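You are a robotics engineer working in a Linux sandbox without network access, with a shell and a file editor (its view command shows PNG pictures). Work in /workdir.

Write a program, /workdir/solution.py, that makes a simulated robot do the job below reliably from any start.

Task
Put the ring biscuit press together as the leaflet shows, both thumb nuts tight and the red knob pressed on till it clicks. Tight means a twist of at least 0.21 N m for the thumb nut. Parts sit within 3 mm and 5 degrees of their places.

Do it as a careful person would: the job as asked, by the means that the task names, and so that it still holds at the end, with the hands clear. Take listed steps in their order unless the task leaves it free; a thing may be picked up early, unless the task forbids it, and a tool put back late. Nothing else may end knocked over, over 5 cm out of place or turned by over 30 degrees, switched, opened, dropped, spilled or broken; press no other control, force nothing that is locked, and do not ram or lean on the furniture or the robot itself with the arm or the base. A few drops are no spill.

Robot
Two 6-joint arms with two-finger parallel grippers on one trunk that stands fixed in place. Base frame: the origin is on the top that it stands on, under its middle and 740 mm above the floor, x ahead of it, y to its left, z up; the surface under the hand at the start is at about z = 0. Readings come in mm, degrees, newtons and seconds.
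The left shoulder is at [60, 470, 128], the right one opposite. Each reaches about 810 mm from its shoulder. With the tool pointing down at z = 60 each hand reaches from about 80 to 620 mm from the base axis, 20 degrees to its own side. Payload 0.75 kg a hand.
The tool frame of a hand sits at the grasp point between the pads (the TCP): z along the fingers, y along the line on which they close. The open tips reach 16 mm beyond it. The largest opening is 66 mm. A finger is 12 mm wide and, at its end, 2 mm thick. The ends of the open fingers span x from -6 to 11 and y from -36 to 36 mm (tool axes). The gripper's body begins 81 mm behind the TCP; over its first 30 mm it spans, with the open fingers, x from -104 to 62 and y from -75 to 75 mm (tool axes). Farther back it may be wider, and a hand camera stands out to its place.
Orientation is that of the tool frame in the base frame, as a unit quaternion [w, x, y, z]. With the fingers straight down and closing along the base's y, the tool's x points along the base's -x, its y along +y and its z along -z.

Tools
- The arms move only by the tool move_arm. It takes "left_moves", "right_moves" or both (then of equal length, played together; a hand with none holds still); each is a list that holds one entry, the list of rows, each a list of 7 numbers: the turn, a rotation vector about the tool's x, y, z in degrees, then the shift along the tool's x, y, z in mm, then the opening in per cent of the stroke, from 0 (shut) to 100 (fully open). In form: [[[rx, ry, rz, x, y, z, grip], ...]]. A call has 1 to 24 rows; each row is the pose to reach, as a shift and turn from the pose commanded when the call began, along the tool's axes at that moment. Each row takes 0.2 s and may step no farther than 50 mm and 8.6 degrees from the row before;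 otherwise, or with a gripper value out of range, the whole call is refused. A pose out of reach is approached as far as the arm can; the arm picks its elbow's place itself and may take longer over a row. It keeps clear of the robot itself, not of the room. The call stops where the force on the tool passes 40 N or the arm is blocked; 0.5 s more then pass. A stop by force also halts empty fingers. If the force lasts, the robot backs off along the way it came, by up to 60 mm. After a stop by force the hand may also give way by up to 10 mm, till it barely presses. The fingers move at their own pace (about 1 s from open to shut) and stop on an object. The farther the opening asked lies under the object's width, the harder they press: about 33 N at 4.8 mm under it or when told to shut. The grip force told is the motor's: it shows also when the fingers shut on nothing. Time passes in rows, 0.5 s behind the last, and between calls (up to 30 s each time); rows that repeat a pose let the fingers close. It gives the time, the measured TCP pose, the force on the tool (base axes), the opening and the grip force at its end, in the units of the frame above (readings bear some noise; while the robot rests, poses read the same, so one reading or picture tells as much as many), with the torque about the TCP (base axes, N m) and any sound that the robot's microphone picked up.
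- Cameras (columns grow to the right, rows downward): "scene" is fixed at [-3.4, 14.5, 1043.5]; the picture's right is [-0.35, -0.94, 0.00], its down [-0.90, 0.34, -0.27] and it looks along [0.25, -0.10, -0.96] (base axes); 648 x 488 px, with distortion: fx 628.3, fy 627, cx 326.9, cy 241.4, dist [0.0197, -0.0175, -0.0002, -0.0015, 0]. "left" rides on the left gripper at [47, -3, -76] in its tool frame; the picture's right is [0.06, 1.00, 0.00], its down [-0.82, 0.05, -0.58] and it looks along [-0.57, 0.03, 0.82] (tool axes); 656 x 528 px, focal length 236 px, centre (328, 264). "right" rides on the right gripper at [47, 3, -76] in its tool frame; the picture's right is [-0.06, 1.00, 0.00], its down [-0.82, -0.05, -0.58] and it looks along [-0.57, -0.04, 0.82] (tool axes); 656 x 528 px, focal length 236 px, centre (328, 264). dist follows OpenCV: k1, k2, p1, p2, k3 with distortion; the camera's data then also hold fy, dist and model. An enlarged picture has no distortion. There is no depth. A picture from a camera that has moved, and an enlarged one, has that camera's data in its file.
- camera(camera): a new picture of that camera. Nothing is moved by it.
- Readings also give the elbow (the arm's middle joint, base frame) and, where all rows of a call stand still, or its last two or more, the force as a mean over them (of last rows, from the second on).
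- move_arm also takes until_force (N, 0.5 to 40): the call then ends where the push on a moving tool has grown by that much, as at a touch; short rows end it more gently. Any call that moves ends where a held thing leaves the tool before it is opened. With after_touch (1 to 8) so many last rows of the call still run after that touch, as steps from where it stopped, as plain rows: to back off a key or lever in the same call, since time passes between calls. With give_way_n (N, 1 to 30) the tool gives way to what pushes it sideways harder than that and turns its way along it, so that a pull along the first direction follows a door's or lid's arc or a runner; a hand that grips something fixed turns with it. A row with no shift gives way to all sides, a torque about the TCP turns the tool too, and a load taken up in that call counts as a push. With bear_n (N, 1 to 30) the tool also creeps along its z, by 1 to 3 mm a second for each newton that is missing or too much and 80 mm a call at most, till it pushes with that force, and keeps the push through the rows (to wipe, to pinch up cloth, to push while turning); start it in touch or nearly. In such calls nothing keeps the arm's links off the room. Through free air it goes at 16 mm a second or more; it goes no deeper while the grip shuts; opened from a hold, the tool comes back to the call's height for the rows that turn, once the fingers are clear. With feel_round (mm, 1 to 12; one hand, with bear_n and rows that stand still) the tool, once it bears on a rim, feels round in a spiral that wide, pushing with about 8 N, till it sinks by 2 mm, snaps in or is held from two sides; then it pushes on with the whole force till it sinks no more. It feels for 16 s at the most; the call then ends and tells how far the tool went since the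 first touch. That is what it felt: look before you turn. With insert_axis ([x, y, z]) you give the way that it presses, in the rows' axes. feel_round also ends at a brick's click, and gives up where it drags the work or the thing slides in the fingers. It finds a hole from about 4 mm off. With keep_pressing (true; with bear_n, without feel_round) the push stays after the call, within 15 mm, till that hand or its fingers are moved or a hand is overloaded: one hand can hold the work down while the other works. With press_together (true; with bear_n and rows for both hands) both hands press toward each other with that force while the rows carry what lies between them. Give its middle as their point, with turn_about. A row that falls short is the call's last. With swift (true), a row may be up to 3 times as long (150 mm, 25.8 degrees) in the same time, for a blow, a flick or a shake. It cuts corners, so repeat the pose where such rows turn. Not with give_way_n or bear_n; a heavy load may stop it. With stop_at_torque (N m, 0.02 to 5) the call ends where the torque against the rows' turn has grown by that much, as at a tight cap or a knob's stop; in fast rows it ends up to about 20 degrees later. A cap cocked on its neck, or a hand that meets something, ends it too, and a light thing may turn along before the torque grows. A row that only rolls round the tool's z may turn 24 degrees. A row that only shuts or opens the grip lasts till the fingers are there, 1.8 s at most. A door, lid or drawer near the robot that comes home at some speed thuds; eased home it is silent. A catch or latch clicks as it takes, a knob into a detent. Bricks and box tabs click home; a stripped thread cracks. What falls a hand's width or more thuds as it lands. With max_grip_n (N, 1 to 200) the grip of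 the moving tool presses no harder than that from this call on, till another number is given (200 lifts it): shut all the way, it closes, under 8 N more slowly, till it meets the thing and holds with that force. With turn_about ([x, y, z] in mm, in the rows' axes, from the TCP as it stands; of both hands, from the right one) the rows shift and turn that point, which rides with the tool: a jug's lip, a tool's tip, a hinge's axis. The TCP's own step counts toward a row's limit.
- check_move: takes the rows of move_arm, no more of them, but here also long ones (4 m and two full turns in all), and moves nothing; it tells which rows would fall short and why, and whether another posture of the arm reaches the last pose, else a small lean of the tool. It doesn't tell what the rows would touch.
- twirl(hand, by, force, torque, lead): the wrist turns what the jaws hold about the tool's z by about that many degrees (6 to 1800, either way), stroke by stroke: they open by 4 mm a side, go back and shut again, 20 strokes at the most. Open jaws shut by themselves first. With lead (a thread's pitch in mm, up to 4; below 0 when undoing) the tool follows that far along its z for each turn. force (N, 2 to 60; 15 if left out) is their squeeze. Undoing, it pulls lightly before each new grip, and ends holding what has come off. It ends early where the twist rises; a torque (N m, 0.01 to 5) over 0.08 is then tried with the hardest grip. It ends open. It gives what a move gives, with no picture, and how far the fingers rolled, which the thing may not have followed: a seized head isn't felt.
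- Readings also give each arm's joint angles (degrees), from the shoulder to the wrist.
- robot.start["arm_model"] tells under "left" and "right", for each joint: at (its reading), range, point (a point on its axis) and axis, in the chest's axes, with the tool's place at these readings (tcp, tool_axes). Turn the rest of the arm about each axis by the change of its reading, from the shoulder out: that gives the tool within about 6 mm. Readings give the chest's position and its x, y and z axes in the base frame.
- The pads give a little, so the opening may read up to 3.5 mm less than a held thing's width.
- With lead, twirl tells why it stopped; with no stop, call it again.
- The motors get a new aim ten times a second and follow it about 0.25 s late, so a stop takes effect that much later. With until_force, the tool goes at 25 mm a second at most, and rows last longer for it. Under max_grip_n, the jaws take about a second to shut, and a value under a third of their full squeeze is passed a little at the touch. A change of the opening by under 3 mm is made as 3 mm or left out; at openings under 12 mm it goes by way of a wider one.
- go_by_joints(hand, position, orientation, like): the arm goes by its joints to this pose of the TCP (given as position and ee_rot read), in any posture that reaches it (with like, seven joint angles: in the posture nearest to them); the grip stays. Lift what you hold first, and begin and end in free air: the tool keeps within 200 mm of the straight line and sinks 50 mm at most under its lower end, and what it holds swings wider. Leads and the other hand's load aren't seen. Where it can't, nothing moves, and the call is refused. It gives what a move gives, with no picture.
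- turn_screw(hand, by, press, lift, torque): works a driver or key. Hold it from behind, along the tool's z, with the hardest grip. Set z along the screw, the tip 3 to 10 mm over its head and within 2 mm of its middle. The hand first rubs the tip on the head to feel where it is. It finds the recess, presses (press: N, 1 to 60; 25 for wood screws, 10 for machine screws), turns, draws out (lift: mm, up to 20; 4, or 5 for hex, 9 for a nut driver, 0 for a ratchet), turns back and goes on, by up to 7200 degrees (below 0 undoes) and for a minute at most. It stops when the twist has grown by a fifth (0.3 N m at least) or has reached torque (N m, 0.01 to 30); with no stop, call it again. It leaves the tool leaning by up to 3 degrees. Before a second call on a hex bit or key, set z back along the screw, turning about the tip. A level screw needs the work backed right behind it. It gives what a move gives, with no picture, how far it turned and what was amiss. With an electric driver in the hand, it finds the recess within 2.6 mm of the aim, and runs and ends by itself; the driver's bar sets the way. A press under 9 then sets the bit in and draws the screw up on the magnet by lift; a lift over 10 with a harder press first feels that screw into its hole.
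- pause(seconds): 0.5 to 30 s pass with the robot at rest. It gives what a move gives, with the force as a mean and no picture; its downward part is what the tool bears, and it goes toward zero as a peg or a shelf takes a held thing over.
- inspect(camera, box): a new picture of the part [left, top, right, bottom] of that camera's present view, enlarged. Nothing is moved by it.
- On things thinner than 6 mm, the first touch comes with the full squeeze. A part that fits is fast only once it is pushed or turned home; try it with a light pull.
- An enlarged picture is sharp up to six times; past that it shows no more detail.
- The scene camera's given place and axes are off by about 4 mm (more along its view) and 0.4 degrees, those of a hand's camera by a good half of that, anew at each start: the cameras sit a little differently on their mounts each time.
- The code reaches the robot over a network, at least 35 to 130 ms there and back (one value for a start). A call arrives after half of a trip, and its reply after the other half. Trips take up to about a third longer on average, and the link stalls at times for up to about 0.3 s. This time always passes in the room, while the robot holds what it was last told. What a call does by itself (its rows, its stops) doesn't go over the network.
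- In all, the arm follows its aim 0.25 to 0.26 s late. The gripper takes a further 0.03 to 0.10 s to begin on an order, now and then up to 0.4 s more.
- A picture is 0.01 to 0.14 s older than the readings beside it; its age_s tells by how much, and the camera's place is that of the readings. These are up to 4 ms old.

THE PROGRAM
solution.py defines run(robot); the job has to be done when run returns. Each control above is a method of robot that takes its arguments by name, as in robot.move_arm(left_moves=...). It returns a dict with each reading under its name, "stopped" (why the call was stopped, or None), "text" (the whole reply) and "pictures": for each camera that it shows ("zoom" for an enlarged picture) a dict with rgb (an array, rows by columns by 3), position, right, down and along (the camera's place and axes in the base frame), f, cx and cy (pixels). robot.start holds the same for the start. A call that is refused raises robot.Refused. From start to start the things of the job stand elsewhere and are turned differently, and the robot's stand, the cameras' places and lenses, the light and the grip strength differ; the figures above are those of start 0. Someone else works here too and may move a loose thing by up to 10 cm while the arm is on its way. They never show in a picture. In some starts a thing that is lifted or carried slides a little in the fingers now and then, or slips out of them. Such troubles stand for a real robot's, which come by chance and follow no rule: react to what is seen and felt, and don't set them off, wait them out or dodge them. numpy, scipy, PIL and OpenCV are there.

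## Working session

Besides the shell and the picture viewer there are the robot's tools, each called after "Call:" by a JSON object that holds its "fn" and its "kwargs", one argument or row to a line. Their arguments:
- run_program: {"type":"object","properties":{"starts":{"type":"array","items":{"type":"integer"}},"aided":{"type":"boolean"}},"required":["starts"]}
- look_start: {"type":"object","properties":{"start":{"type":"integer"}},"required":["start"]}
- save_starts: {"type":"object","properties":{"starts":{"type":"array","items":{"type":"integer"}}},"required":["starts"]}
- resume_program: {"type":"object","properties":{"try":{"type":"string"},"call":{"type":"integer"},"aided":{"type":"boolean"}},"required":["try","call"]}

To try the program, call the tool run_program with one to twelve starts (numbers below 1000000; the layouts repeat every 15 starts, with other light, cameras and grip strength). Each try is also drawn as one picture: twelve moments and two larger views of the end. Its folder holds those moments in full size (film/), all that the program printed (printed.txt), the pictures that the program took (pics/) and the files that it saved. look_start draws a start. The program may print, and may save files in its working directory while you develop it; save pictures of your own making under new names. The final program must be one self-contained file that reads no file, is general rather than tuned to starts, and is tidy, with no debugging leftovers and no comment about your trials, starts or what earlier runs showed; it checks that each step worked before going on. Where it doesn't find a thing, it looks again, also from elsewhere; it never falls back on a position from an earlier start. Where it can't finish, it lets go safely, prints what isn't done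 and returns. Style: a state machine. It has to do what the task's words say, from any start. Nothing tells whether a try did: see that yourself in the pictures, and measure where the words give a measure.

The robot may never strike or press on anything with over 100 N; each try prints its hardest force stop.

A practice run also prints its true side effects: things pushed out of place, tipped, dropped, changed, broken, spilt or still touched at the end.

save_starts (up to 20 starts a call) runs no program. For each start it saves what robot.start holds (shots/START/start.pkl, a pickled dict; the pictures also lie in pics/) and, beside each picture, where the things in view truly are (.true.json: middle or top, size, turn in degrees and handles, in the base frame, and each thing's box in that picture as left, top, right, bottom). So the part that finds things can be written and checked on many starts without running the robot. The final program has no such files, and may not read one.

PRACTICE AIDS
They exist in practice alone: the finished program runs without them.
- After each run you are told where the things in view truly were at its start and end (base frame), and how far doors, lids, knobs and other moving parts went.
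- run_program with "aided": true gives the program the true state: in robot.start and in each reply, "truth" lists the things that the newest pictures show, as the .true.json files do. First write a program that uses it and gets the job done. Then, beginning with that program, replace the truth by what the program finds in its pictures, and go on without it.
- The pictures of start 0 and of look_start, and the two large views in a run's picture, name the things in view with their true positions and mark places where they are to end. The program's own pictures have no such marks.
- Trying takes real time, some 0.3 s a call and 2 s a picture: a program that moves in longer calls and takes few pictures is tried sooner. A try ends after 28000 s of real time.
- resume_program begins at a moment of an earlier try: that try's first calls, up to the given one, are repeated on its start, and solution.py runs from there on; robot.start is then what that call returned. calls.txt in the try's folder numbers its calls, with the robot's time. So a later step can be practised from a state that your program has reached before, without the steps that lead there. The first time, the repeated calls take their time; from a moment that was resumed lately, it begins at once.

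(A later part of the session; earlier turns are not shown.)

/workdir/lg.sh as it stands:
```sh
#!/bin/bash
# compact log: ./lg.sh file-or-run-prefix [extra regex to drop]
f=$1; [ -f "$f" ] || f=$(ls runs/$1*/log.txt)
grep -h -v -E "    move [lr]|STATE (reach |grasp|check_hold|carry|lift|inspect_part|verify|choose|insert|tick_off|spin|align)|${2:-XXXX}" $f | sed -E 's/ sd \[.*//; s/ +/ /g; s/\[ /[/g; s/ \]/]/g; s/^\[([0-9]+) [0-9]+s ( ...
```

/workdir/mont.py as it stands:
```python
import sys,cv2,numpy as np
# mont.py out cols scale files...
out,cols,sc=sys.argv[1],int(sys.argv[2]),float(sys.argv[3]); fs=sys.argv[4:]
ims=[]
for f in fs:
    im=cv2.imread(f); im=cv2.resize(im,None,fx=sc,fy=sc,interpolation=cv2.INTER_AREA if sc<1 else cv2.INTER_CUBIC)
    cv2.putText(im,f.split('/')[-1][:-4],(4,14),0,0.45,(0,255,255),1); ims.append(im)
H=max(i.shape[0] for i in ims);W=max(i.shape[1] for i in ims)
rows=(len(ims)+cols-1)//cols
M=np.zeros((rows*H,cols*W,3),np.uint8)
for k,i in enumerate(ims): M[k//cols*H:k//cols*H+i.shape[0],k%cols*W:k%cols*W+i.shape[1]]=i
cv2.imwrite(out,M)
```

Call:
{"fn": "run_program", "kwargs": {
  "starts": [60,62,61,63,64,68,70,73]
}}

```text
start 60: the program ran to its end; ended at 1054 s after 562 calls; force stops 0; side effects: none; picture: runs/024_start60/film.png
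truly, at the start (base frame, mm): press stand middle [353.0, -17.0, 100.0], turned -3.0 degrees; catch dish middle [232.0, -221.0, 17.0], turned -88.0 degrees; wide yoke middle [213.0, 261.0, 13.0], turned -80.0 degrees; die cup middle [235.0, -301.0, 20.0], turned -88.0 degrees; ring die middle [238.0, -371.0, 23.0], turned -88.0 degrees; dough barrel middle [403.0, -260.0, 52.0], turned 73.0 degrees; plunger middle [371.0, -97.0, 23.0], turned -6.0 degrees; spacer sleeve middle [364.0, 267.0, 51.0], turned -89.0 degrees; spacer sleeve middle [365.0, 207.0, 51.0], turned -89.0 degrees; narrow bridge middle [300.0, 206.0, 14.0], turned -89.0 degrees; thumb nut middle [431.0, 219.0, 8.0], turned -6.0 degrees; thumb nut middle [395.0, 108.0, 16.0], turned 163.0 degrees; palm knob middle [391.0, -370.0, 24.0], turned -174.0 degrees; peg board middle [290.0, 191.0, 14.0], turned -89.0 degrees; draining board middle [295.0, -288.0, 8.0], turned -88.0 degrees; press leaflet middle [577.0, -30.0, 133.0], turned -90.0 degrees
truly, at the end (base frame, mm): press stand middle [353.0, -17.0, 100.0], turned -3.0 degrees; catch dish middle [353.0, -17.0, 28.0], turned 5.0 degrees; wide yoke middle [354.0, -17.0, 80.0], turned 177.0 degrees; die cup middle [354.0, -17.0, 83.0], turned 31.0 degrees; ring die middle [353.0, -18.0, 90.0], turned -86.0 degrees; dough barrel middle [354.0, -16.0, 124.0], turned 61.0 degrees; plunger middle [354.0, -16.0, 169.0], turned -7.0 degrees; spacer sleeve middle [416.0, -20.0, 127.0], turned -119.0 degrees; spacer sleeve middle [291.0, -14.0, 127.0], turned -132.0 degrees; narrow bridge middle [354.0, -17.0, 176.0], turned -3.0 degrees; thumb nut middle [415.0, -19.0, 190.0], turned -11.0 degrees; thumb nut middle [292.0, -14.0, 190.0], turned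 144.0 degrees; palm knob middle [354.0, -16.0, 237.0], turned -116.0 degrees; draining board middle [295.0, -288.0, 8.0], turned -88.0 degrees; tea towel middle [320.0, -577.0, 22.0], its own corners [[342.0, -492.0, 1.0], [265.0, -600.0, 1.0], [273.0, -662.0, 15.0], [410.0, -521.0, 1.0]], 23% lying open; peg board middle [290.0, 191.0, 14.0], turned -89.0 degrees
A nut is tight: the twist was read as 0.35 N m.
A nut is tight: the twist was read as 0.43 N m.
The press is put together.

start 62: the program ran to its end; ended at 1022 s after 512 calls; force stops 0; side effects: none; picture: runs/024_start62/film.png
truly, at the start (base frame, mm): press stand middle [310.0, -1.0, 100.0], turned -42.0 degrees; catch dish middle [64.0, -160.0, 9.0], turned 71.0 degrees; wide yoke middle [180.0, 209.0, 13.0], turned 92.0 degrees; die cup middle [197.0, -240.0, 20.0], turned -90.0 degrees; ring die middle [197.0, -310.0, 23.0], turned -90.0 degrees; dough barrel middle [353.0, -146.0, 52.0], turned 155.0 degrees; plunger middle [293.0, -246.0, 72.0], turned -61.0 degrees; spacer sleeve middle [332.0, 345.0, 51.0], turned -90.0 degrees; spacer sleeve middle [332.0, 285.0, 51.0], turned -90.0 degrees; narrow bridge middle [267.0, 285.0, 14.0], turned -90.0 degrees; thumb nut middle [275.0, 167.0, 16.0], turned 23.0 degrees; thumb nut middle [362.0, 170.0, 16.0], turned -30.0 degrees; palm knob middle [432.0, -234.0, 16.0], turned 93.0 degrees; press leaflet middle [527.0, 20.0, 133.0], turned -90.0 degrees; draining board middle [257.0, -230.0, 8.0], turned -90.0 degrees; peg board middle [257.0, 270.0, 14.0], turned -90.0 degrees
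truly, at the end (base frame, mm): press stand middle [309.0, -1.0, 100.0], turned -43.0 degrees; catch dish middle [309.0, 0.0, 28.0], turned 101.0 degrees; wide yoke middle [309.0, -1.0, 80.0], turned -43.0 degrees; die cup middle [309.0, -1.0, 83.0], turned -46.0 degrees; dough barrel middle [309.0, -1.0, 124.0], turned -138.0 degrees; plunger middle [309.0, 0.0, 169.0], turned -83.0 degrees; spacer sleeve middle [264.0, 40.0, 127.0], turned -106.0 degrees; spacer sleeve middle [355.0, -43.0, 127.0], turned 103.0 degrees; narrow bridge middle [309.0, -1.0, 176.0], turned -42.0 degrees; thumb nut middle [264.0, 41.0, 190.0], turned -168.0 degrees; thumb nut middle [355.0, -43.0, 190.0], turned -53.0 degrees; palm knob middle [309.0, 0.0, 237.0], turned 86.0 degrees; tea towel middle [270.0, -527.0, 22.0], its own corners [[292.0, -442.0, 1.0], [215.0, -550.0, 1.0], [223.0, -612.0, 15.0], [360.0, -471.0, 1.0]], 23% lying open; peg board middle [257.0, 270.0, 14.0], turned -90.0 degrees; draining board middle [257.0, -230.0, 8.0], turned -90.0 degrees
A nut is tight: the twist was read as 0.39 N m.
A nut is tight: the twist was read as 0.45 N m.
The press is put together.

start 61: the program ran to its end; ended at 1032 s after 509 calls; force stops 0; side effects: none; picture: runs/024_start61/film.png
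truly, at the start (base frame, mm): press stand middle [257.0, -44.0, 100.0], turned -89.0 degrees; catch dish middle [161.0, -202.0, 17.0], turned 74.0 degrees; wide yoke middle [135.0, 232.0, 11.0], turned 104.0 degrees; die cup middle [187.0, -290.0, 20.0], turned -87.0 degrees; ring die middle [191.0, -360.0, 23.0], turned -87.0 degrees; dough barrel middle [345.0, -284.0, 52.0], turned -178.0 degrees; plunger middle [420.0, -185.0, 49.0], turned 88.0 degrees; spacer sleeve middle [332.0, 295.0, 51.0], turned -90.0 degrees; spacer sleeve middle [332.0, 235.0, 51.0], turned -90.0 degrees; narrow bridge middle [249.0, 224.0, 14.0], turned -88.0 degrees; thumb nut middle [381.0, 197.0, 8.0], turned -101.0 degrees; thumb nut middle [373.0, 96.0, 8.0], turned 105.0 degrees; palm knob middle [270.0, -358.0, 24.0], turned -132.0 degrees; press leaflet middle [531.0, -28.0, 133.0], turned -91.0 degrees; draining board middle [247.0, -276.0, 8.0], turned -87.0 degrees; peg board middle [257.0, 220.0, 14.0], turned -90.0 degrees
truly, at the end (base frame, mm): press stand middle [257.0, -44.0, 100.0], turned -89.0 degrees; catch dish middle [258.0, -44.0, 28.0], turned 97.0 degrees; wide yoke middle [257.0, -44.0, 80.0], turned -88.0 degrees; die cup middle [257.0, -44.0, 83.0], turned -6.0 degrees; dough barrel middle [257.0, -44.0, 124.0], turned -159.0 degrees; plunger middle [258.0, -44.0, 169.0], turned 65.0 degrees; spacer sleeve middle [256.0, 18.0, 127.0], turned -104.0 degrees; spacer sleeve middle [259.0, -107.0, 127.0], turned -152.0 degrees; narrow bridge middle [258.0, -45.0, 176.0], turned -89.0 degrees; thumb nut middle [256.0, 18.0, 190.0], turned 168.0 degrees; thumb nut middle [259.0, -106.0, 190.0], turned -140.0 degrees; palm knob middle [258.0, -44.0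, 237.0], turned -144.0 degrees; tea towel middle [270.0, -577.0, 22.0], its own corners [[292.0, -492.0, 1.0], [215.0, -600.0, 1.0], [223.0, -662.0, 15.0], [360.0, -521.0, 1.0]], 23% lying open; draining board middle [247.0, -276.0, 8.0], turned -87.0 degrees; peg board middle [257.0, 220.0, 14.0], turned -90.0 degrees
A nut is tight: the twist was read as 0.39 N m.
A nut is tight: the twist was read as 0.32 N m.
The press is put together.

start 63: the program ran to its end; ended at 899 s after 468 calls; force stops 0; side effects: none; picture: runs/024_start63/film.png
truly, at the start (base frame, mm): press stand middle [312.0, 37.0, 100.0], turned 177.0 degrees; catch dish middle [197.0, -160.0, 17.0], turned -90.0 degrees; wide yoke middle [136.0, 306.0, 13.0], turned 28.0 degrees; die cup middle [197.0, -240.0, 20.0], turned -90.0 degrees; ring die middle [197.0, -310.0, 23.0], turned -90.0 degrees; dough barrel middle [420.0, -242.0, 20.0], turned 92.0 degrees; plunger middle [307.0, -174.0, 72.0], turned 71.0 degrees; spacer sleeve middle [324.0, 331.0, 51.0], turned -97.0 degrees; spacer sleeve middle [317.0, 271.0, 51.0], turned -97.0 degrees; narrow bridge middle [252.0, 279.0, 14.0], turned -97.0 degrees; thumb nut middle [386.0, 201.0, 8.0], turned -22.0 degrees; thumb nut middle [361.0, 265.0, 9.0], turned -31.0 degrees; palm knob middle [391.0, -172.0, 19.0], turned -177.0 degrees; press leaflet middle [532.0, 29.0, 133.0], turned -90.0 degrees; draining board middle [257.0, -230.0, 8.0], turned -90.0 degrees; peg board middle [240.0, 266.0, 14.0], turned -97.0 degrees
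truly, at the end (base frame, mm): press stand middle [312.0, 37.0, 100.0], turned 177.0 degrees; catch dish middle [312.0, 37.0, 28.0], turned -103.0 degrees; wide yoke middle [312.0, 38.0, 80.0], turned -3.0 degrees; die cup middle [312.0, 37.0, 83.0], turned -120.0 degrees; dough barrel middle [312.0, 38.0, 124.0], turned 165.0 degrees; plunger middle [313.0, 37.0, 169.0], turned 85.0 degrees; spacer sleeve middle [374.0, 33.0, 127.0], turned -143.0 degrees; spacer sleeve middle [250.0, 41.0, 127.0], turned -141.0 degrees; narrow bridge middle [312.0, 37.0, 176.0], turned -3.0 degrees; thumb nut middle [250.0, 41.0, 190.0], turned -93.0 degrees; thumb nut middle [374.0, 34.0, 190.0], turned -77.0 degrees; palm knob middle [314.0, 37.0, 237.0], turned -94.0 degrees; tea towel middle [270.0, -527.0, 22.0], its own corners [[292.0, -442.0, 1.0], [215.0, -550.0, 1.0], [223.0, -612.0, 15.0], [360.0, -471.0, 1.0]], 23% lying open; peg board middle [240.0, 266.0, 14.0], turned -97.0 degrees; draining board middle [257.0, -230.0, 8.0], turned -90.0 degrees
A nut is tight: the twist was read as 0.45 N m.
A nut is tight: the twist was read as 0.35 N m.
The press is put together.

start 64: the program ran to its end; ended at 940 s after 476 calls; force stops 0; side effects: none; picture: runs/024_start64/film.png
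truly, at the start (base frame, mm): press stand middle [257.0, -30.0, 100.0], turned -90.0 degrees; catch dish middle [193.0, -214.0, 17.0], turned -93.0 degrees; wide yoke middle [152.0, 244.0, 13.0], turned -55.0 degrees; die cup middle [188.0, -293.0, 20.0], turned -93.0 degrees; ring die middle [184.0, -363.0, 23.0], turned -93.0 degrees; dough barrel middle [279.0, -469.0, 21.0], turned 174.0 degrees; plunger middle [350.0, -282.0, 72.0], turned 137.0 degrees; spacer sleeve middle [328.0, 329.0, 51.0], turned -88.0 degrees; spacer sleeve middle [331.0, 269.0, 51.0], turned -88.0 degrees; narrow bridge middle [266.0, 266.0, 14.0], turned -88.0 degrees; thumb nut middle [375.0, 244.0, 12.0], turned 168.0 degrees; thumb nut middle [305.0, 133.0, 11.0], turned 147.0 degrees; palm knob middle [370.0, -373.0, 19.0], turned 39.0 degrees; draining board middle [249.0, -287.0, 8.0], turned -93.0 degrees; peg board middle [257.0, 251.0, 14.0], turned -88.0 degrees; tea towel middle [271.0, -578.0, 20.0], its own corners [[292.0, -493.0, 1.0], [215.0, -600.0, 1.0], [223.0, -662.0, 15.0], [361.0, -521.0, 1.0]], 23% lying open
truly, at the end (base frame, mm): press stand middle [257.0, -30.0, 100.0], turned -90.0 degrees; catch dish middle [257.0, -30.0, 28.0], turned -84.0 degrees; wide yoke middle [257.0, -30.0, 80.0], turned 90.0 degrees; die cup middle [257.0, -31.0, 83.0], turned -73.0 degrees; dough barrel middle [257.0, -30.0, 124.0], turned 56.0 degrees; plunger middle [257.0, -30.0, 169.0], turned 145.0 degrees; spacer sleeve middle [257.0, 32.0, 127.0], turned -93.0 degrees; spacer sleeve middle [257.0, -92.0, 127.0], turned -127.0 degrees; narrow bridge middle [258.0, -30.0, 176.0], turned -90.0 degrees; thumb nut middle [257.0, 32.0, 190.0], turned 22.0 degrees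; thumb nut middle [257.0, -92.0, 190.0], turned 179.0 degrees; palm knob middle [257.0, -30.0, 237.0], turned 119.0 degrees; tea towel middle [271.0, -578.0, 21.0], its own corners [[292.0, -493.0, 1.0], [215.0, -600.0, 1.0], [223.0, -662.0, 15.0], [361.0, -521.0, 1.0]], 23% lying open; draining board middle [249.0, -287.0, 8.0], turned -93.0 degrees; peg board middle [256.0, 251.0, 14.0], turned -87.0 degrees
A nut is tight: the twist was read as 0.40 N m.
A nut is tight: the twist was read as 0.36 N m.
The press is put together.

start 68: the program ran to its end; ended at 1021 s after 510 calls; force stops 0; side effects: none; picture: runs/024_start68/film.png
truly, at the start (base frame, mm): press stand middle [394.0, 24.0, 100.0], turned -85.0 degrees; catch dish middle [297.0, -160.0, 17.0], turned -90.0 degrees; wide yoke middle [242.0, 372.0, 12.0], turned 144.0 degrees; die cup middle [297.0, -240.0, 20.0], turned -90.0 degrees; ring die middle [297.0, -310.0, 23.0], turned -90.0 degrees; dough barrel middle [404.0, -147.0, 52.0], turned 3.0 degrees; plunger middle [560.0, -286.0, 12.0], turned -89.0 degrees; spacer sleeve middle [430.0, 352.0, 51.0], turned -91.0 degrees; spacer sleeve middle [429.0, 292.0, 51.0], turned -91.0 degrees; narrow bridge middle [237.0, 264.0, 13.0], turned 8.0 degrees; thumb nut middle [249.0, 184.0, 16.0], turned 60.0 degrees; thumb nut middle [474.0, 196.0, 11.0], turned -49.0 degrees; palm knob middle [436.0, -218.0, 24.0], turned -30.0 degrees; draining board middle [357.0, -230.0, 8.0], turned -90.0 degrees; press leaflet middle [628.0, 59.0, 133.0], turned -90.0 degrees; peg board middle [354.0, 278.0, 14.0], turned -91.0 degrees
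truly, at the end (base frame, mm): press stand middle [394.0, 25.0, 100.0], turned -85.0 degrees; catch dish middle [394.0, 24.0, 28.0], turned -52.0 degrees; wide yoke middle [395.0, 25.0, 80.0], turned -85.0 degrees; die cup middle [395.0, 25.0, 83.0], turned 173.0 degrees; dough barrel middle [395.0, 25.0, 124.0], turned 27.0 degrees; plunger middle [394.0, 25.0, 169.0], turned -112.0 degrees; spacer sleeve middle [399.0, -37.0, 127.0], turned -160.0 degrees; spacer sleeve middle [389.0, 86.0, 127.0], turned -121.0 degrees; narrow bridge middle [394.0, 25.0, 176.0], turned -85.0 degrees; thumb nut middle [399.0, -37.0, 190.0], turned 59.0 degrees; thumb nut middle [389.0, 86.0, 190.0], turned -92.0 degrees; palm knob middle [394.0, 25.0, 237.0], turned -38.0 degrees; tea towel middle [370.0, -527.0, 22.0], its own corners [[392.0, -442.0, 1.0], [315.0, -550.0, 1.0], [323.0, -612.0, 15.0], [460.0, -471.0, 1.0]], 23% lying open; peg board middle [353.0, 278.0, 14.0], turned -91.0 degrees; draining board middle [357.0, -230.0, 8.0], turned -90.0 degrees
A nut is tight: the twist was read as 0.34 N m.
A nut is tight: the twist was read as 0.32 N m.
The press is put together.

start 70: the program ran to its end; ended at 1319 s after 607 calls; force stops 0; side effects: none; picture: runs/024_start70/film.png
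truly, at the start (base frame, mm): press stand middle [317.0, 51.0, 100.0], turned -91.0 degrees; catch dish middle [243.0, -109.0, 17.0], turned -91.0 degrees; wide yoke middle [213.0, 354.0, 13.0], turned -93.0 degrees; die cup middle [241.0, -189.0, 20.0], turned -91.0 degrees; ring die middle [237.0, -298.0, 21.0], turned 179.0 degrees; dough barrel middle [323.0, -131.0, 52.0], turned 139.0 degrees; plunger middle [507.0, -201.0, 12.0], turned 80.0 degrees; spacer sleeve middle [359.0, 406.0, 51.0], turned -93.0 degrees; spacer sleeve middle [355.0, 346.0, 51.0], turned -93.0 degrees; narrow bridge middle [291.0, 350.0, 14.0], turned -93.0 degrees; thumb nut middle [271.0, 238.0, 16.0], turned -41.0 degrees; thumb nut middle [399.0, 226.0, 14.0], turned -91.0 degrees; palm knob middle [429.0, -64.0, 16.0], turned -25.0 degrees; draining board middle [301.0, -181.0, 8.0], turned -91.0 degrees; peg board middle [280.0, 335.0, 14.0], turned -93.0 degrees; press leaflet middle [579.0, 84.0, 133.0], turned -89.0 degrees
truly, at the end (base frame, mm): press stand middle [317.0, 50.0, 100.0], turned -91.0 degrees; catch dish middle [318.0, 51.0, 28.0], turned -49.0 degrees; wide yoke middle [318.0, 51.0, 80.0], turned 89.0 degrees; die cup middle [319.0, 52.0, 83.0], turned 159.0 degrees; dough barrel middle [318.0, 51.0, 124.0], turned 134.0 degrees; plunger middle [318.0, 50.0, 169.0], turned 108.0 degrees; spacer sleeve middle [319.0, 113.0, 127.0], turned -138.0 degrees; spacer sleeve middle [316.0, -12.0, 127.0], turned -32.0 degrees; narrow bridge middle [318.0, 51.0, 176.0], turned -91.0 degrees; thumb nut middle [316.0, -12.0, 190.0], turned -60.0 degrees; thumb nut middle [318.0, 112.0, 190.0], turned 76.0 degrees; palm knob middle [318.0, 50.0, 237.0], turned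 -36.0 degrees; tea towel middle [320.0, -477.0, 22.0], its own corners [[342.0, -392.0, 1.0], [265.0, -500.0, 1.0], [273.0, -562.0, 15.0], [410.0, -421.0, 1.0]], 23% lying open; peg board middle [280.0, 335.0, 14.0], turned -93.0 degrees; draining board middle [301.0, -181.0, 8.0], turned -91.0 degrees
A nut is tight: the twist was read as 0.49 N m.
A nut is tight: the twist was read as 0.32 N m.
The press is put together.

start 73: the program ran to its end; ended at 1170 s after 580 calls; force stops 0; side effects: none; picture: runs/024_start73/film.png
truly, at the start (base frame, mm): press stand middle [358.0, 72.0, 100.0], turned 162.0 degrees; catch dish middle [153.0, -101.0, 9.0], turned 39.0 degrees; wide yoke middle [239.0, 416.0, 13.0], turned -81.0 degrees; die cup middle [247.0, -190.0, 20.0], turned -90.0 degrees; ring die middle [240.0, -315.0, 15.0], turned 45.0 degrees; dough barrel middle [465.0, -71.0, 42.0], turned -149.0 degrees; plunger middle [408.0, -180.0, 72.0], turned -108.0 degrees; spacer sleeve middle [379.0, 394.0, 51.0], turned -91.0 degrees; spacer sleeve middle [378.0, 334.0, 51.0], turned -91.0 degrees; narrow bridge middle [322.0, 308.0, 14.0], turned -87.0 degrees; thumb nut middle [233.0, 223.0, 16.0], turned 51.0 degrees; thumb nut middle [406.0, 280.0, 16.0], turned 46.0 degrees; palm knob middle [411.0, -284.0, 24.0], turned 70.0 degrees; draining board middle [307.0, -180.0, 8.0], turned -90.0 degrees; press leaflet middle [578.0, 71.0, 133.0], turned -90.0 degrees; peg board middle [303.0, 321.0, 14.0], turned -91.0 degrees
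truly, at the end (base frame, mm): press stand middle [358.0, 72.0, 100.0], turned 162.0 degrees; catch dish middle [358.0, 73.0, 28.0], turned -124.0 degrees; wide yoke middle [358.0, 72.0, 80.0], turned 162.0 degrees; die cup middle [358.0, 72.0, 83.0], turned -9.0 degrees; dough barrel middle [358.0, 72.0, 124.0], turned -98.0 degrees; plunger middle [359.0, 72.0, 169.0], turned -73.0 degrees; spacer sleeve middle [417.0, 53.0, 127.0], turned -152.0 degrees; spacer sleeve middle [299.0, 92.0, 127.0], turned -127.0 degrees; narrow bridge middle [359.0, 72.0, 176.0], turned -18.0 degrees; thumb nut middle [299.0, 92.0, 190.0], turned 16.0 degrees; thumb nut middle [417.0, 53.0, 190.0], turned -93.0 degrees; palm knob middle [359.0, 71.0, 237.0], turned 68.0 degrees; tea towel middle [320.0, -477.0, 22.0], its own corners [[342.0, -392.0, 1.0], [265.0, -500.0, 1.0], [273.0, -562.0, 15.0], [410.0, -421.0, 1.0]], 23% lying open; peg board middle [303.0, 321.0, 14.0], turned -91.0 degrees; draining board middle [307.0, -180.0, 8.0], turned -90.0 degrees
A nut is tight: the twist was read as 0.41 N m.
A nut is tight: the twist was read as 0.44 N m.
The press is put together.
```

```bash
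cd /workdir; for s in 60 61 62 63 64 68 70 73; do echo "== $s"; grep -h -E "TROUBLE|FAULT|STOPPED|ASIDE|SOUND|STATE back_out|STATE set_aside|gate .* False" runs/024_start$s/log.txt | cut -c1-150; echo "search: $(grep -c 'STATE search' runs/024_start$s/log.txt) $(tail -1 runs/024_start$s/log.txt)"; done
```

```text
== 60
[18 13s 404]   plan plunger [ 371. -106.   24.] tilt 84 right ASIDE tilt 0 cost 3.2 pad [ 0.  0. 75.] lean 83 pick q [ 51.  33.  79.  -1.  69. -41.] p
[88 183s 677]   gate 107 offset [0. 0. 0.] height 108.0 False
[88 183s 677] STATE back_out ('yoke', 0)
[175 344s 965]   gate 15 offset [0. 0. 0.] height 12.3 False
[175 344s 965] STATE back_out ('barrel', 0)
[558 1041s 2318] SOUND heard snap
search: 1 [562 1054s 2336] END cpu 273
== 61
[73 146s 602]   gate 107 offset [0. 0. 0.] height 104.4 False
[73 146s 602] STATE back_out ('yoke', 0)
[109 218s 727]   gate 14 offset [ 0.27 -0.07  0.  ] height 11.7 False
[109 218s 727] STATE back_out ('cup', 0)
[233 452s 1121]   gate 97 offset [0. 0. 0.] height 94.5 False
[233 452s 1121] STATE back_out ('sleeve', -1)
[246 474s 1174] STATE back_out ('sleeve', -1)
[505 1019s 2241] SOUND heard snap
search: 1 [509 1032s 2260] END cpu 283
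== 62
[61 134s 589]   gate 107 offset [0. 0. 0.] height 103.1 False
[61 134s 589] STATE back_out ('yoke', 0)
[215 415s 1091] STATE back_out ('sleeve', -1)
[455 876s 1991]   plan knob [ 435. -244.   14.] tilt 179 right ASIDE tilt 95 cost 5.8 pad [ 0.  0. 19.] lean 128 pick q [  10.   25.  116.   72.   53.
[507 1009s 2238] SOUND heard snap
search: 1 [512 1022s 2256] END cpu 298
== 63
[112 223s 777]   gate 19.5 offset [0.07 0.51 0.  ] height 15.9 False
[112 223s 777] STATE back_out ('die', 0)
[146 291s 914]   gate 15 offset [0. 0. 0.] height 11.2 False
[146 291s 914] STATE back_out ('barrel', 0)
[242 447s 1201]   gate 97 offset [0. 0. 0.] height 97.9 False
[242 447s 1201] STATE back_out ('sleeve', 1)
[464 887s 2038] SOUND heard snap
search: 1 [468 899s 2051] END cpu 272
== 64
[68 139s 621]   gate 107 offset [0. 0. 0.] height 106.5 False
[68 139s 621] STATE back_out ('yoke', 0)
[215 422s 1129]   gate 97 offset [0. 0. 0.] height 95.0 False
[215 422s 1129] STATE back_out ('sleeve', -1)
[472 927s 2070] SOUND heard snap
search: 1 [476 940s 2088] END cpu 264
== 68
[69 156s 634]   gate 107 offset [0. 0. 0.] height 106.9 False
[69 156s 634] STATE back_out ('yoke', 0)
[78 175s 665]   gate 107 offset [0. 0. 0.] height 106.8 False
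[78 175s 665] STATE back_out ('yoke', 0)
[162 345s 956]   gate 15 offset [0. 0. 0.] height 13.8 False
[162 345s 956] STATE back_out ('barrel', 0)
[307 608s 1418]   gate 12 offset [0. 0. 0.] height 10.6 False
[307 608s 1418] STATE back_out ('bridge', 0)
[399 798s 1785]   gate 11 offset [0. 0. 0.] height 9.1 False
[399 798s 1785] STATE back_out ('nut', 1)
[507 1013s 2241] SOUND heard snap
search: 1 [510 1021s 2254] END cpu 268
== 70
[21 54s 490]   plan dish [ 239. -113.   17.] tilt 180 right ASIDE tilt 90 cost 6.8 pad [2.38 0.   7.17] lean 128 pick q [ 83.  39.  87. -39.  92. 141.
[47 130s 604] STATE set_aside ('dish', 0)
[60 183s 743]   plan dish [ 126. -129.   17.] tilt 151 right ASIDE tilt 90 cost 2.8 pad [ 0.  0. 14.] lean 105 pick q [ 75.  42.  80.   7. 104.   8.] 
[65 224s 853]   plan dish [ 127. -109.    9.] tilt 180 right ASIDE tilt 90 cost 7.0 pad [2.38 0.   7.17] lean 128 pick q [106.  21. 125. -66.  61. 140
[103 333s 987]   gate 4 offset [0. 0. 0.] height 4.4 False
[103 333s 987] STATE back_out ('dish', 0)
[177 474s 1220]   gate 14 offset [0.37 0.18 0.  ] height 13.0 False
[177 474s 1220] STATE back_out ('cup', 0)
[303 697s 1586] STATE back_out ('sleeve', -1)
[315 721s 1633]   gate 97 offset [0. 0. 0.] height 93.8 False
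[315 721s 1633] STATE back_out ('sleeve', -1)
[487 1017s 2259]   plan nut [399. 229.  14.] tilt 92 left ASIDE tilt 90 cost 1.3 pad [ 0.  0. 12.] lean 83 pick q [-33.  27.  93.  -5.  68. -29.] put 
[604 1313s 2809] SOUND heard snap
search: 1 [607 1319s 2817] END cpu 483
== 73
[18 14s 454]   plan dish [155. -95.   9.] tilt 180 right ASIDE tilt 90 cost 7.2 pad [2.38 0.   7.17] lean 128 pick q [100.  17. 132. -82.  50. 140.] p
[45 100s 578] STATE set_aside ('dish', 0)
[55 139s 696]   plan dish [ 142. -112.   16.] tilt 154 right ASIDE tilt 90 cost 3.3 pad [-0.  0. 14.] lean 112 pick q [ 80.  42.  76.  -5. 103.  -7.] 
[60 180s 799]   plan dish [134. -84.  10.] tilt 179 right ASIDE tilt 90 cost 7.3 pad [2.38 0.   7.17] lean 128 pick q [  65.   47.   74.   29.  105. -
[306 654s 1538] STATE back_out ('sleeve', 1)
[326 682s 1602] STATE back_out ('sleeve', 1)
[337 706s 1647]   gate 97 offset [0. 0. 0.] height 94.5 False
[337 706s 1647] STATE back_out ('sleeve', 1)
[577 1163s 2615] SOUND heard snap
search: 1 [580 1170s 2623] END cpu 404
```

View /workdir/runs/024_start70/film.png

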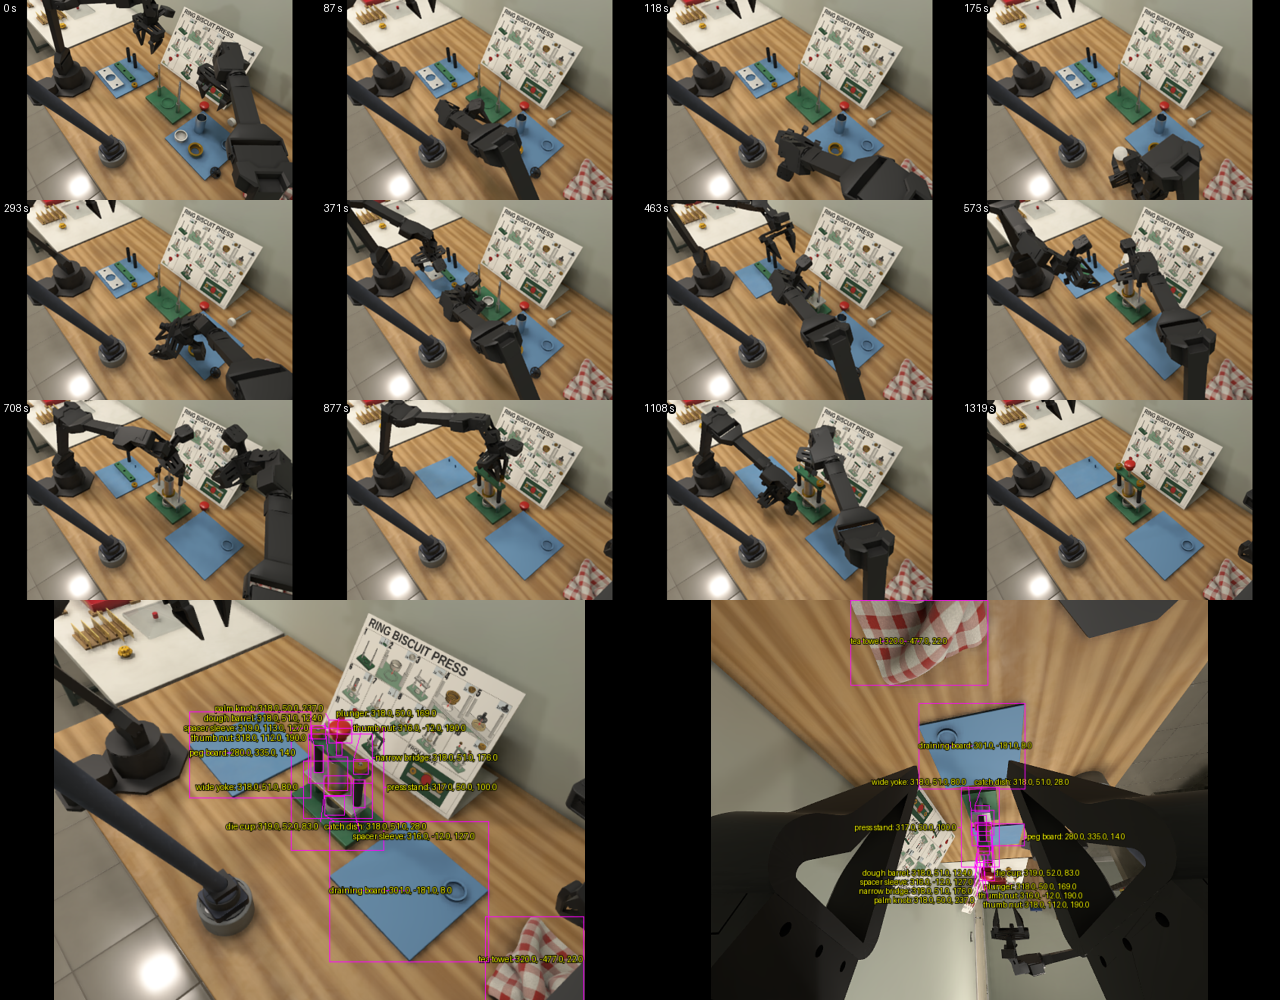

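```bash
cd /workdir && ls runs/024_start70/*dish*.jpg runs/024_start73/*dish*.jpg | xargs -n1 | tr '\n' ' '; python mont.py view/m.png 4 0.55 runs/024_start70/f*dish*.jpg; ./lg.sh 024_start70 "_stand|weigh (leaflet|board|knob|cup|yoke|bridge|plunger|sleeve|die|nut|barrel)|find (leaflet|board|knob|cup|yoke|bridge|plunger|sleeve|die|nut|barrel)" | awk '$1<125' | awk '!(/ fit / && seen[$4]++>1)' | cut -c1-170
```

```text
runs/024_start70/f005_inspect_part_dish.jpg runs/024_start70/f006_inspect_part_dish.jpg runs/024_start70/f008_inspect_part_dish.jpg runs/024_start70/f009_check_hold_dish.jpg runs/024_start70/f010_put_down_dish.jpg runs/024_start70/f012_inspect_part_dish.jpg runs/024_start70/f013_check_hold_dish.jpg runs/024_start70/f014_put_down_dish.jpg runs/024_start70/f016_inspect_part_dish.jpg runs/024_start70/f017_inspect_part_dish.jpg runs/024_start70/f019_inspect_part_dish.jpg runs/024_start70/f020_check_hold_dish.jpg runs/024_start70/f021_put_down_dish.jpg runs/024_start70/f023_inspect_part_dish.jpg runs/024_start70/f024_check_hold_dish.jpg runs/024_start70/f025_align_dish.jpg runs/024_start70/f027_align_dish.jpg runs/024_start70/f029_verify_dish.jpg runs/024_start73/f005_inspect_part_dish.jpg runs/024_start73/f006_check_hold_dish.jpg runs/024_start73/f007_put_down_dish.jpg runs/024_start73/f009_inspect_part_dish.jpg runs/024_start73/f010_inspect_part_dish.jpg runs/024_start73/f011_check_hold_dish.jpg runs/024_start73/f012_put_down_dish.jpg runs/024_start73/f014_inspect_part_dish.jpg runs/024_start73/f015_inspect_part_dish.jpg runs/024_start73/f017_inspect_part_dish.jpg runs/024_start73/f018_check_hold_dish.jpg runs/024_start73/f019_put_down_dish.jpg runs/024_start73/f021_inspect_part_dish.jpg runs/024_start73/f022_check_hold_dish.jpg runs/024_start73/f023_align_dish.jpg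 runs/024_start73/f025_verify_dish.jpg 0 2 STATE rise ('dish', 0)
2 7 STATE survey ('dish', 0)
16 51 find stand stand [320 54 98] tilt 0 q 0.71 g 7.1 scene
16 257 find dish dish [243 -108 18] tilt 0 q 0.87 g 8.4 scene
16 400 world: stand [319 53 100] tilt 0; knob [430 -61 16] tilt 1; cup [241 -188 20] tilt 1; yoke [214 358 15] tilt 2; bridge [293 353 14] tilt 1; dish [243 -108 18] tilt
16 402 STATE search ('dish', 0)
16 411 plan dish [243 -108 18] tilt 0 right seat cost 1.9 pad [0 0 17] lean 52 pick q [84 36 91 -43 87 136] put q [80 47 67 -57 69 105] at [318.51 52.71 19]
20 447 fit f005_inspect_part_dish ['right'] score 0.68 n 494 shift [-4.44 -5.71 -2.96] turn [-0 -0.34 -0]
20 447 weigh dish [239 -113 15] tilt 0 q 0.66 g 4.6
20 449 find dish dish [238 -112 15] tilt 179 q 0.82 g 2.4 right
21 453 fit f006_inspect_part_dish ['right'] score 0.95 n 259 shift [1.46 -1.23 -0.39] turn [0.3 0.51 0]
21 453 weigh dish [239 -113 15] tilt 180 q 0.91 g 4.9
21 490 plan dish [239 -113 17] tilt 180 right ASIDE tilt 90 cost 6.8 pad [2.38 0 7.17] lean 128 pick q [83 39 87 -39 92 141] put q [79 37 82 2 99 4] at [122.33 -106.31 25
24 521 fit f008_inspect_part_dish ['right'] score 0.94 n 266 shift [0.17 -0.31 -2.31] turn [-0.07 -0.01 -0]
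24 521 weigh dish [239 -114 15] tilt 180 q 0.89 g 4.9
30 537 fit f009_check_hold_dish ['right'] score 0.78 n 223 shift [1.19 -1.3 -0.56] turn [0.56 0.71 -0.01]
30 537 fit f009_check_hold_dish ['right'] score 0.78 n 223 shift [1.21 -1.3 6.41] turn [0.55 0.71 0]
30 537 in hand: pad [3.79 0.06 6.97] axis [0.8 -0 0.6]
32 547 STATE put_down ('dish', 0)
33 550 fit f010_put_down_dish ['right'] score 0.65 n 249 shift [0.1 0.07 0.44] turn [0.09 -0.05 0.1]
33 550 fit f010_put_down_dish ['right'] score 0.68 n 245 shift [-0.74 -0.23 -3.48] turn [-0.07 0.02 -0.09]
37 563 plan dish [120 -113 25] tilt 91 right seat cost 2.2 pad [0 0 17] lean 52 pick q [94 1 145 -89 24 -85] put q [80 47 67 -57 69 105] at [318.51 52.71 19]
41 575 fit f012_inspect_part_dish ['right'] score 0.48 n 592 shift [0.27 2.23 -2.46] turn [-0.71 0.19 0.19]
41 575 weigh dish [120 -111 22] tilt 90 q 0.47 g 0.5
41 578 find dish None
47 591 fit f013_check_hold_dish ['right'] score 0.48 n 425 shift [-0.13 -0.13 0.37] turn [-0.87 0.24 -0.06]
47 592 fit f013_check_hold_dish ['right'] score 0.48 n 425 shift [-1.8 0.32 6.77] turn [-0.87 0.23 -0.06]
47 604 in hand: pad [0.74 0.04 0.62] axis [-0.94 -0.01 -0.34]
47 604 STATE set_aside ('dish', 0)
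49 629 STATE put_down ('dish', 0)
50 631 fit f014_put_down_dish ['right'] score 0.49 n 234 shift [-0.04 -0.05 0.06] turn [-0.27 0.07 -0.01]
50 631 fit f014_put_down_dish ['right'] score 0.30 n 239 shift [1.59 3.48 -2.5] turn [3.94 -0.98 -0.27]
60 743 plan dish [126 -129 17] tilt 151 right ASIDE tilt 90 cost 2.8 pad [0 0 14] lean 105 pick q [75 42 80 7 104 8] put q [78 3 128 5 34 -16] at [120 -139 24.57]
64 787 fit f016_inspect_part_dish ['right'] score 0.20 n 341 shift [0.66 18.41 -2.41] turn [-1.38 0.52 -0.05]
64 788 weigh dish [127 -110 14] tilt 152 q 0.19 g -1.2
64 793 find dish dish [128 -108 8] tilt 179 q 0.74 g 2.3 right
65 797 fit f017_inspect_part_dish ['right'] score 0.75 n 262 shift [-0.36 -0.44 -0.77] turn [0.74 0.1 0]
65 797 weigh dish [127 -109 7] tilt 180 q 0.74 g 3.6
65 853 plan dish [127 -109 9] tilt 180 right ASIDE tilt 90 cost 7.0 pad [2.38 0 7.17] lean 128 pick q [106 21 125 -66 61 140] put q [79 37 82 2 99 4] at [122.33 -106.31 2
69 879 fit f019_inspect_part_dish ['right'] score 0.77 n 357 shift [1.2 -0.27 -3.17] turn [0.09 0.57 0]
69 879 weigh dish [129 -109 6] tilt 180 q 0.76 g 4.3
75 888 fit f020_check_hold_dish ['right'] score 0.84 n 225 shift [0.81 0.2 0.68] turn [0.13 -0.13 -0]
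75 888 fit f020_check_hold_dish ['right'] score 0.84 n 225 shift [0.88 0.15 7.68] turn [0.14 -0.13 -0]
75 889 in hand: pad [3.75 0.01 7.38] axis [0.79 -0 0.61]
76 896 STATE put_down ('dish', 0)
77 898 fit f021_put_down_dish ['right'] score 0.73 n 249 shift [0.08 -0.05 0.64] turn [-0.4 0.08 -0.15]
77 898 fit f021_put_down_dish ['right'] score 0.73 n 249 shift [0.01 -0.07 7.63] turn [-0.39 0.1 -0.14]
81 909 plan dish [121 -115 25] tilt 90 right seat cost 3.0 pad [-2.38 0 15.83] lean 52 pick q [62 2 146 98 32 89] put q [80 47 67 -57 69 105] at [318.51 52.71 19]
85 925 fit f023_inspect_part_dish ['right'] score 0.63 n 575 shift [2.5 1.57 -2.57] turn [-0.37 0.1 -0.31]
85 925 weigh dish [123 -114 22] tilt 90 q 0.62 g 1.8
85 926 find dish dish [124 -114 24] tilt 91 q 0.49 g 0.4 right
91 939 fit f024_check_hold_dish ['right'] score 0.68 n 402 shift [0 -0.66 0.5] turn [0.36 -0.07 0.44]
91 940 fit f024_check_hold_dish ['right'] score 0.68 n 402 shift [2.87 -1.41 5.77] turn [0.35 -0.09 0.44]
91 940 in hand: pad [-2.35 0.11 15.22] axis [-0.8 0.01 -0.6]
96 967 fit f025_align_dish ['right', 'left'] score 0.61 n 217 shift [0.67 0.1 -0.58] turn [0.1 -0.07 0.02]
96 968 fit f025_align_dish ['right', 'left'] score 0.60 n 234 shift [8.12 -1.67 5.46] turn [0.38 -0.61 0]
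96 968 in hand: pad [-3.03 -0.01 15.79] axis [-0.8 0 -0.61]
103 987 gate 4 offset [0 0 0] height 4.4 False
103 987 STATE back_out ('dish', 0)
106 993 fit f027_align_dish ['right', 'left'] score 0.70 n 248 shift [-0.44 -0.48 0.28] turn [-0.46 -0.51 -0.11]
106 994 fit f027_align_dish ['right', 'left'] score 0.71 n 247 shift [-0.38 -0.57 7.29] turn [-0.43 -0.47 -0.01]
106 994 in hand: pad [-2.6 0.49 15.51] axis [-0.79 0.01 -0.61]
113 1020 gate 4 offset [0 0 0] height 0.2 True
117 1026 fit f029_verify_dish ['right', 'left'] score 0.78 n 234 shift [0.21 0.92 -0.12] turn [-0.21 -0.09 -0]
117 1026 placed [0.89 -0.21 18.88] tilt 0.2
117 1029 plan yoke [214 358 15] tilt 2 left seat cost 5.7 pad [0 0 11.05] lean 15 pick q [-50 -10 145 14 55 34] put q [-54 21 89 -10 59 -139] at [318.51 52.71 75]
120 1038 fit f032_inspect_part_yoke ['left'] score 0.67 n 428 shift [1.86 1.81 -0.58] turn [0.61 2.27 0.11]
```

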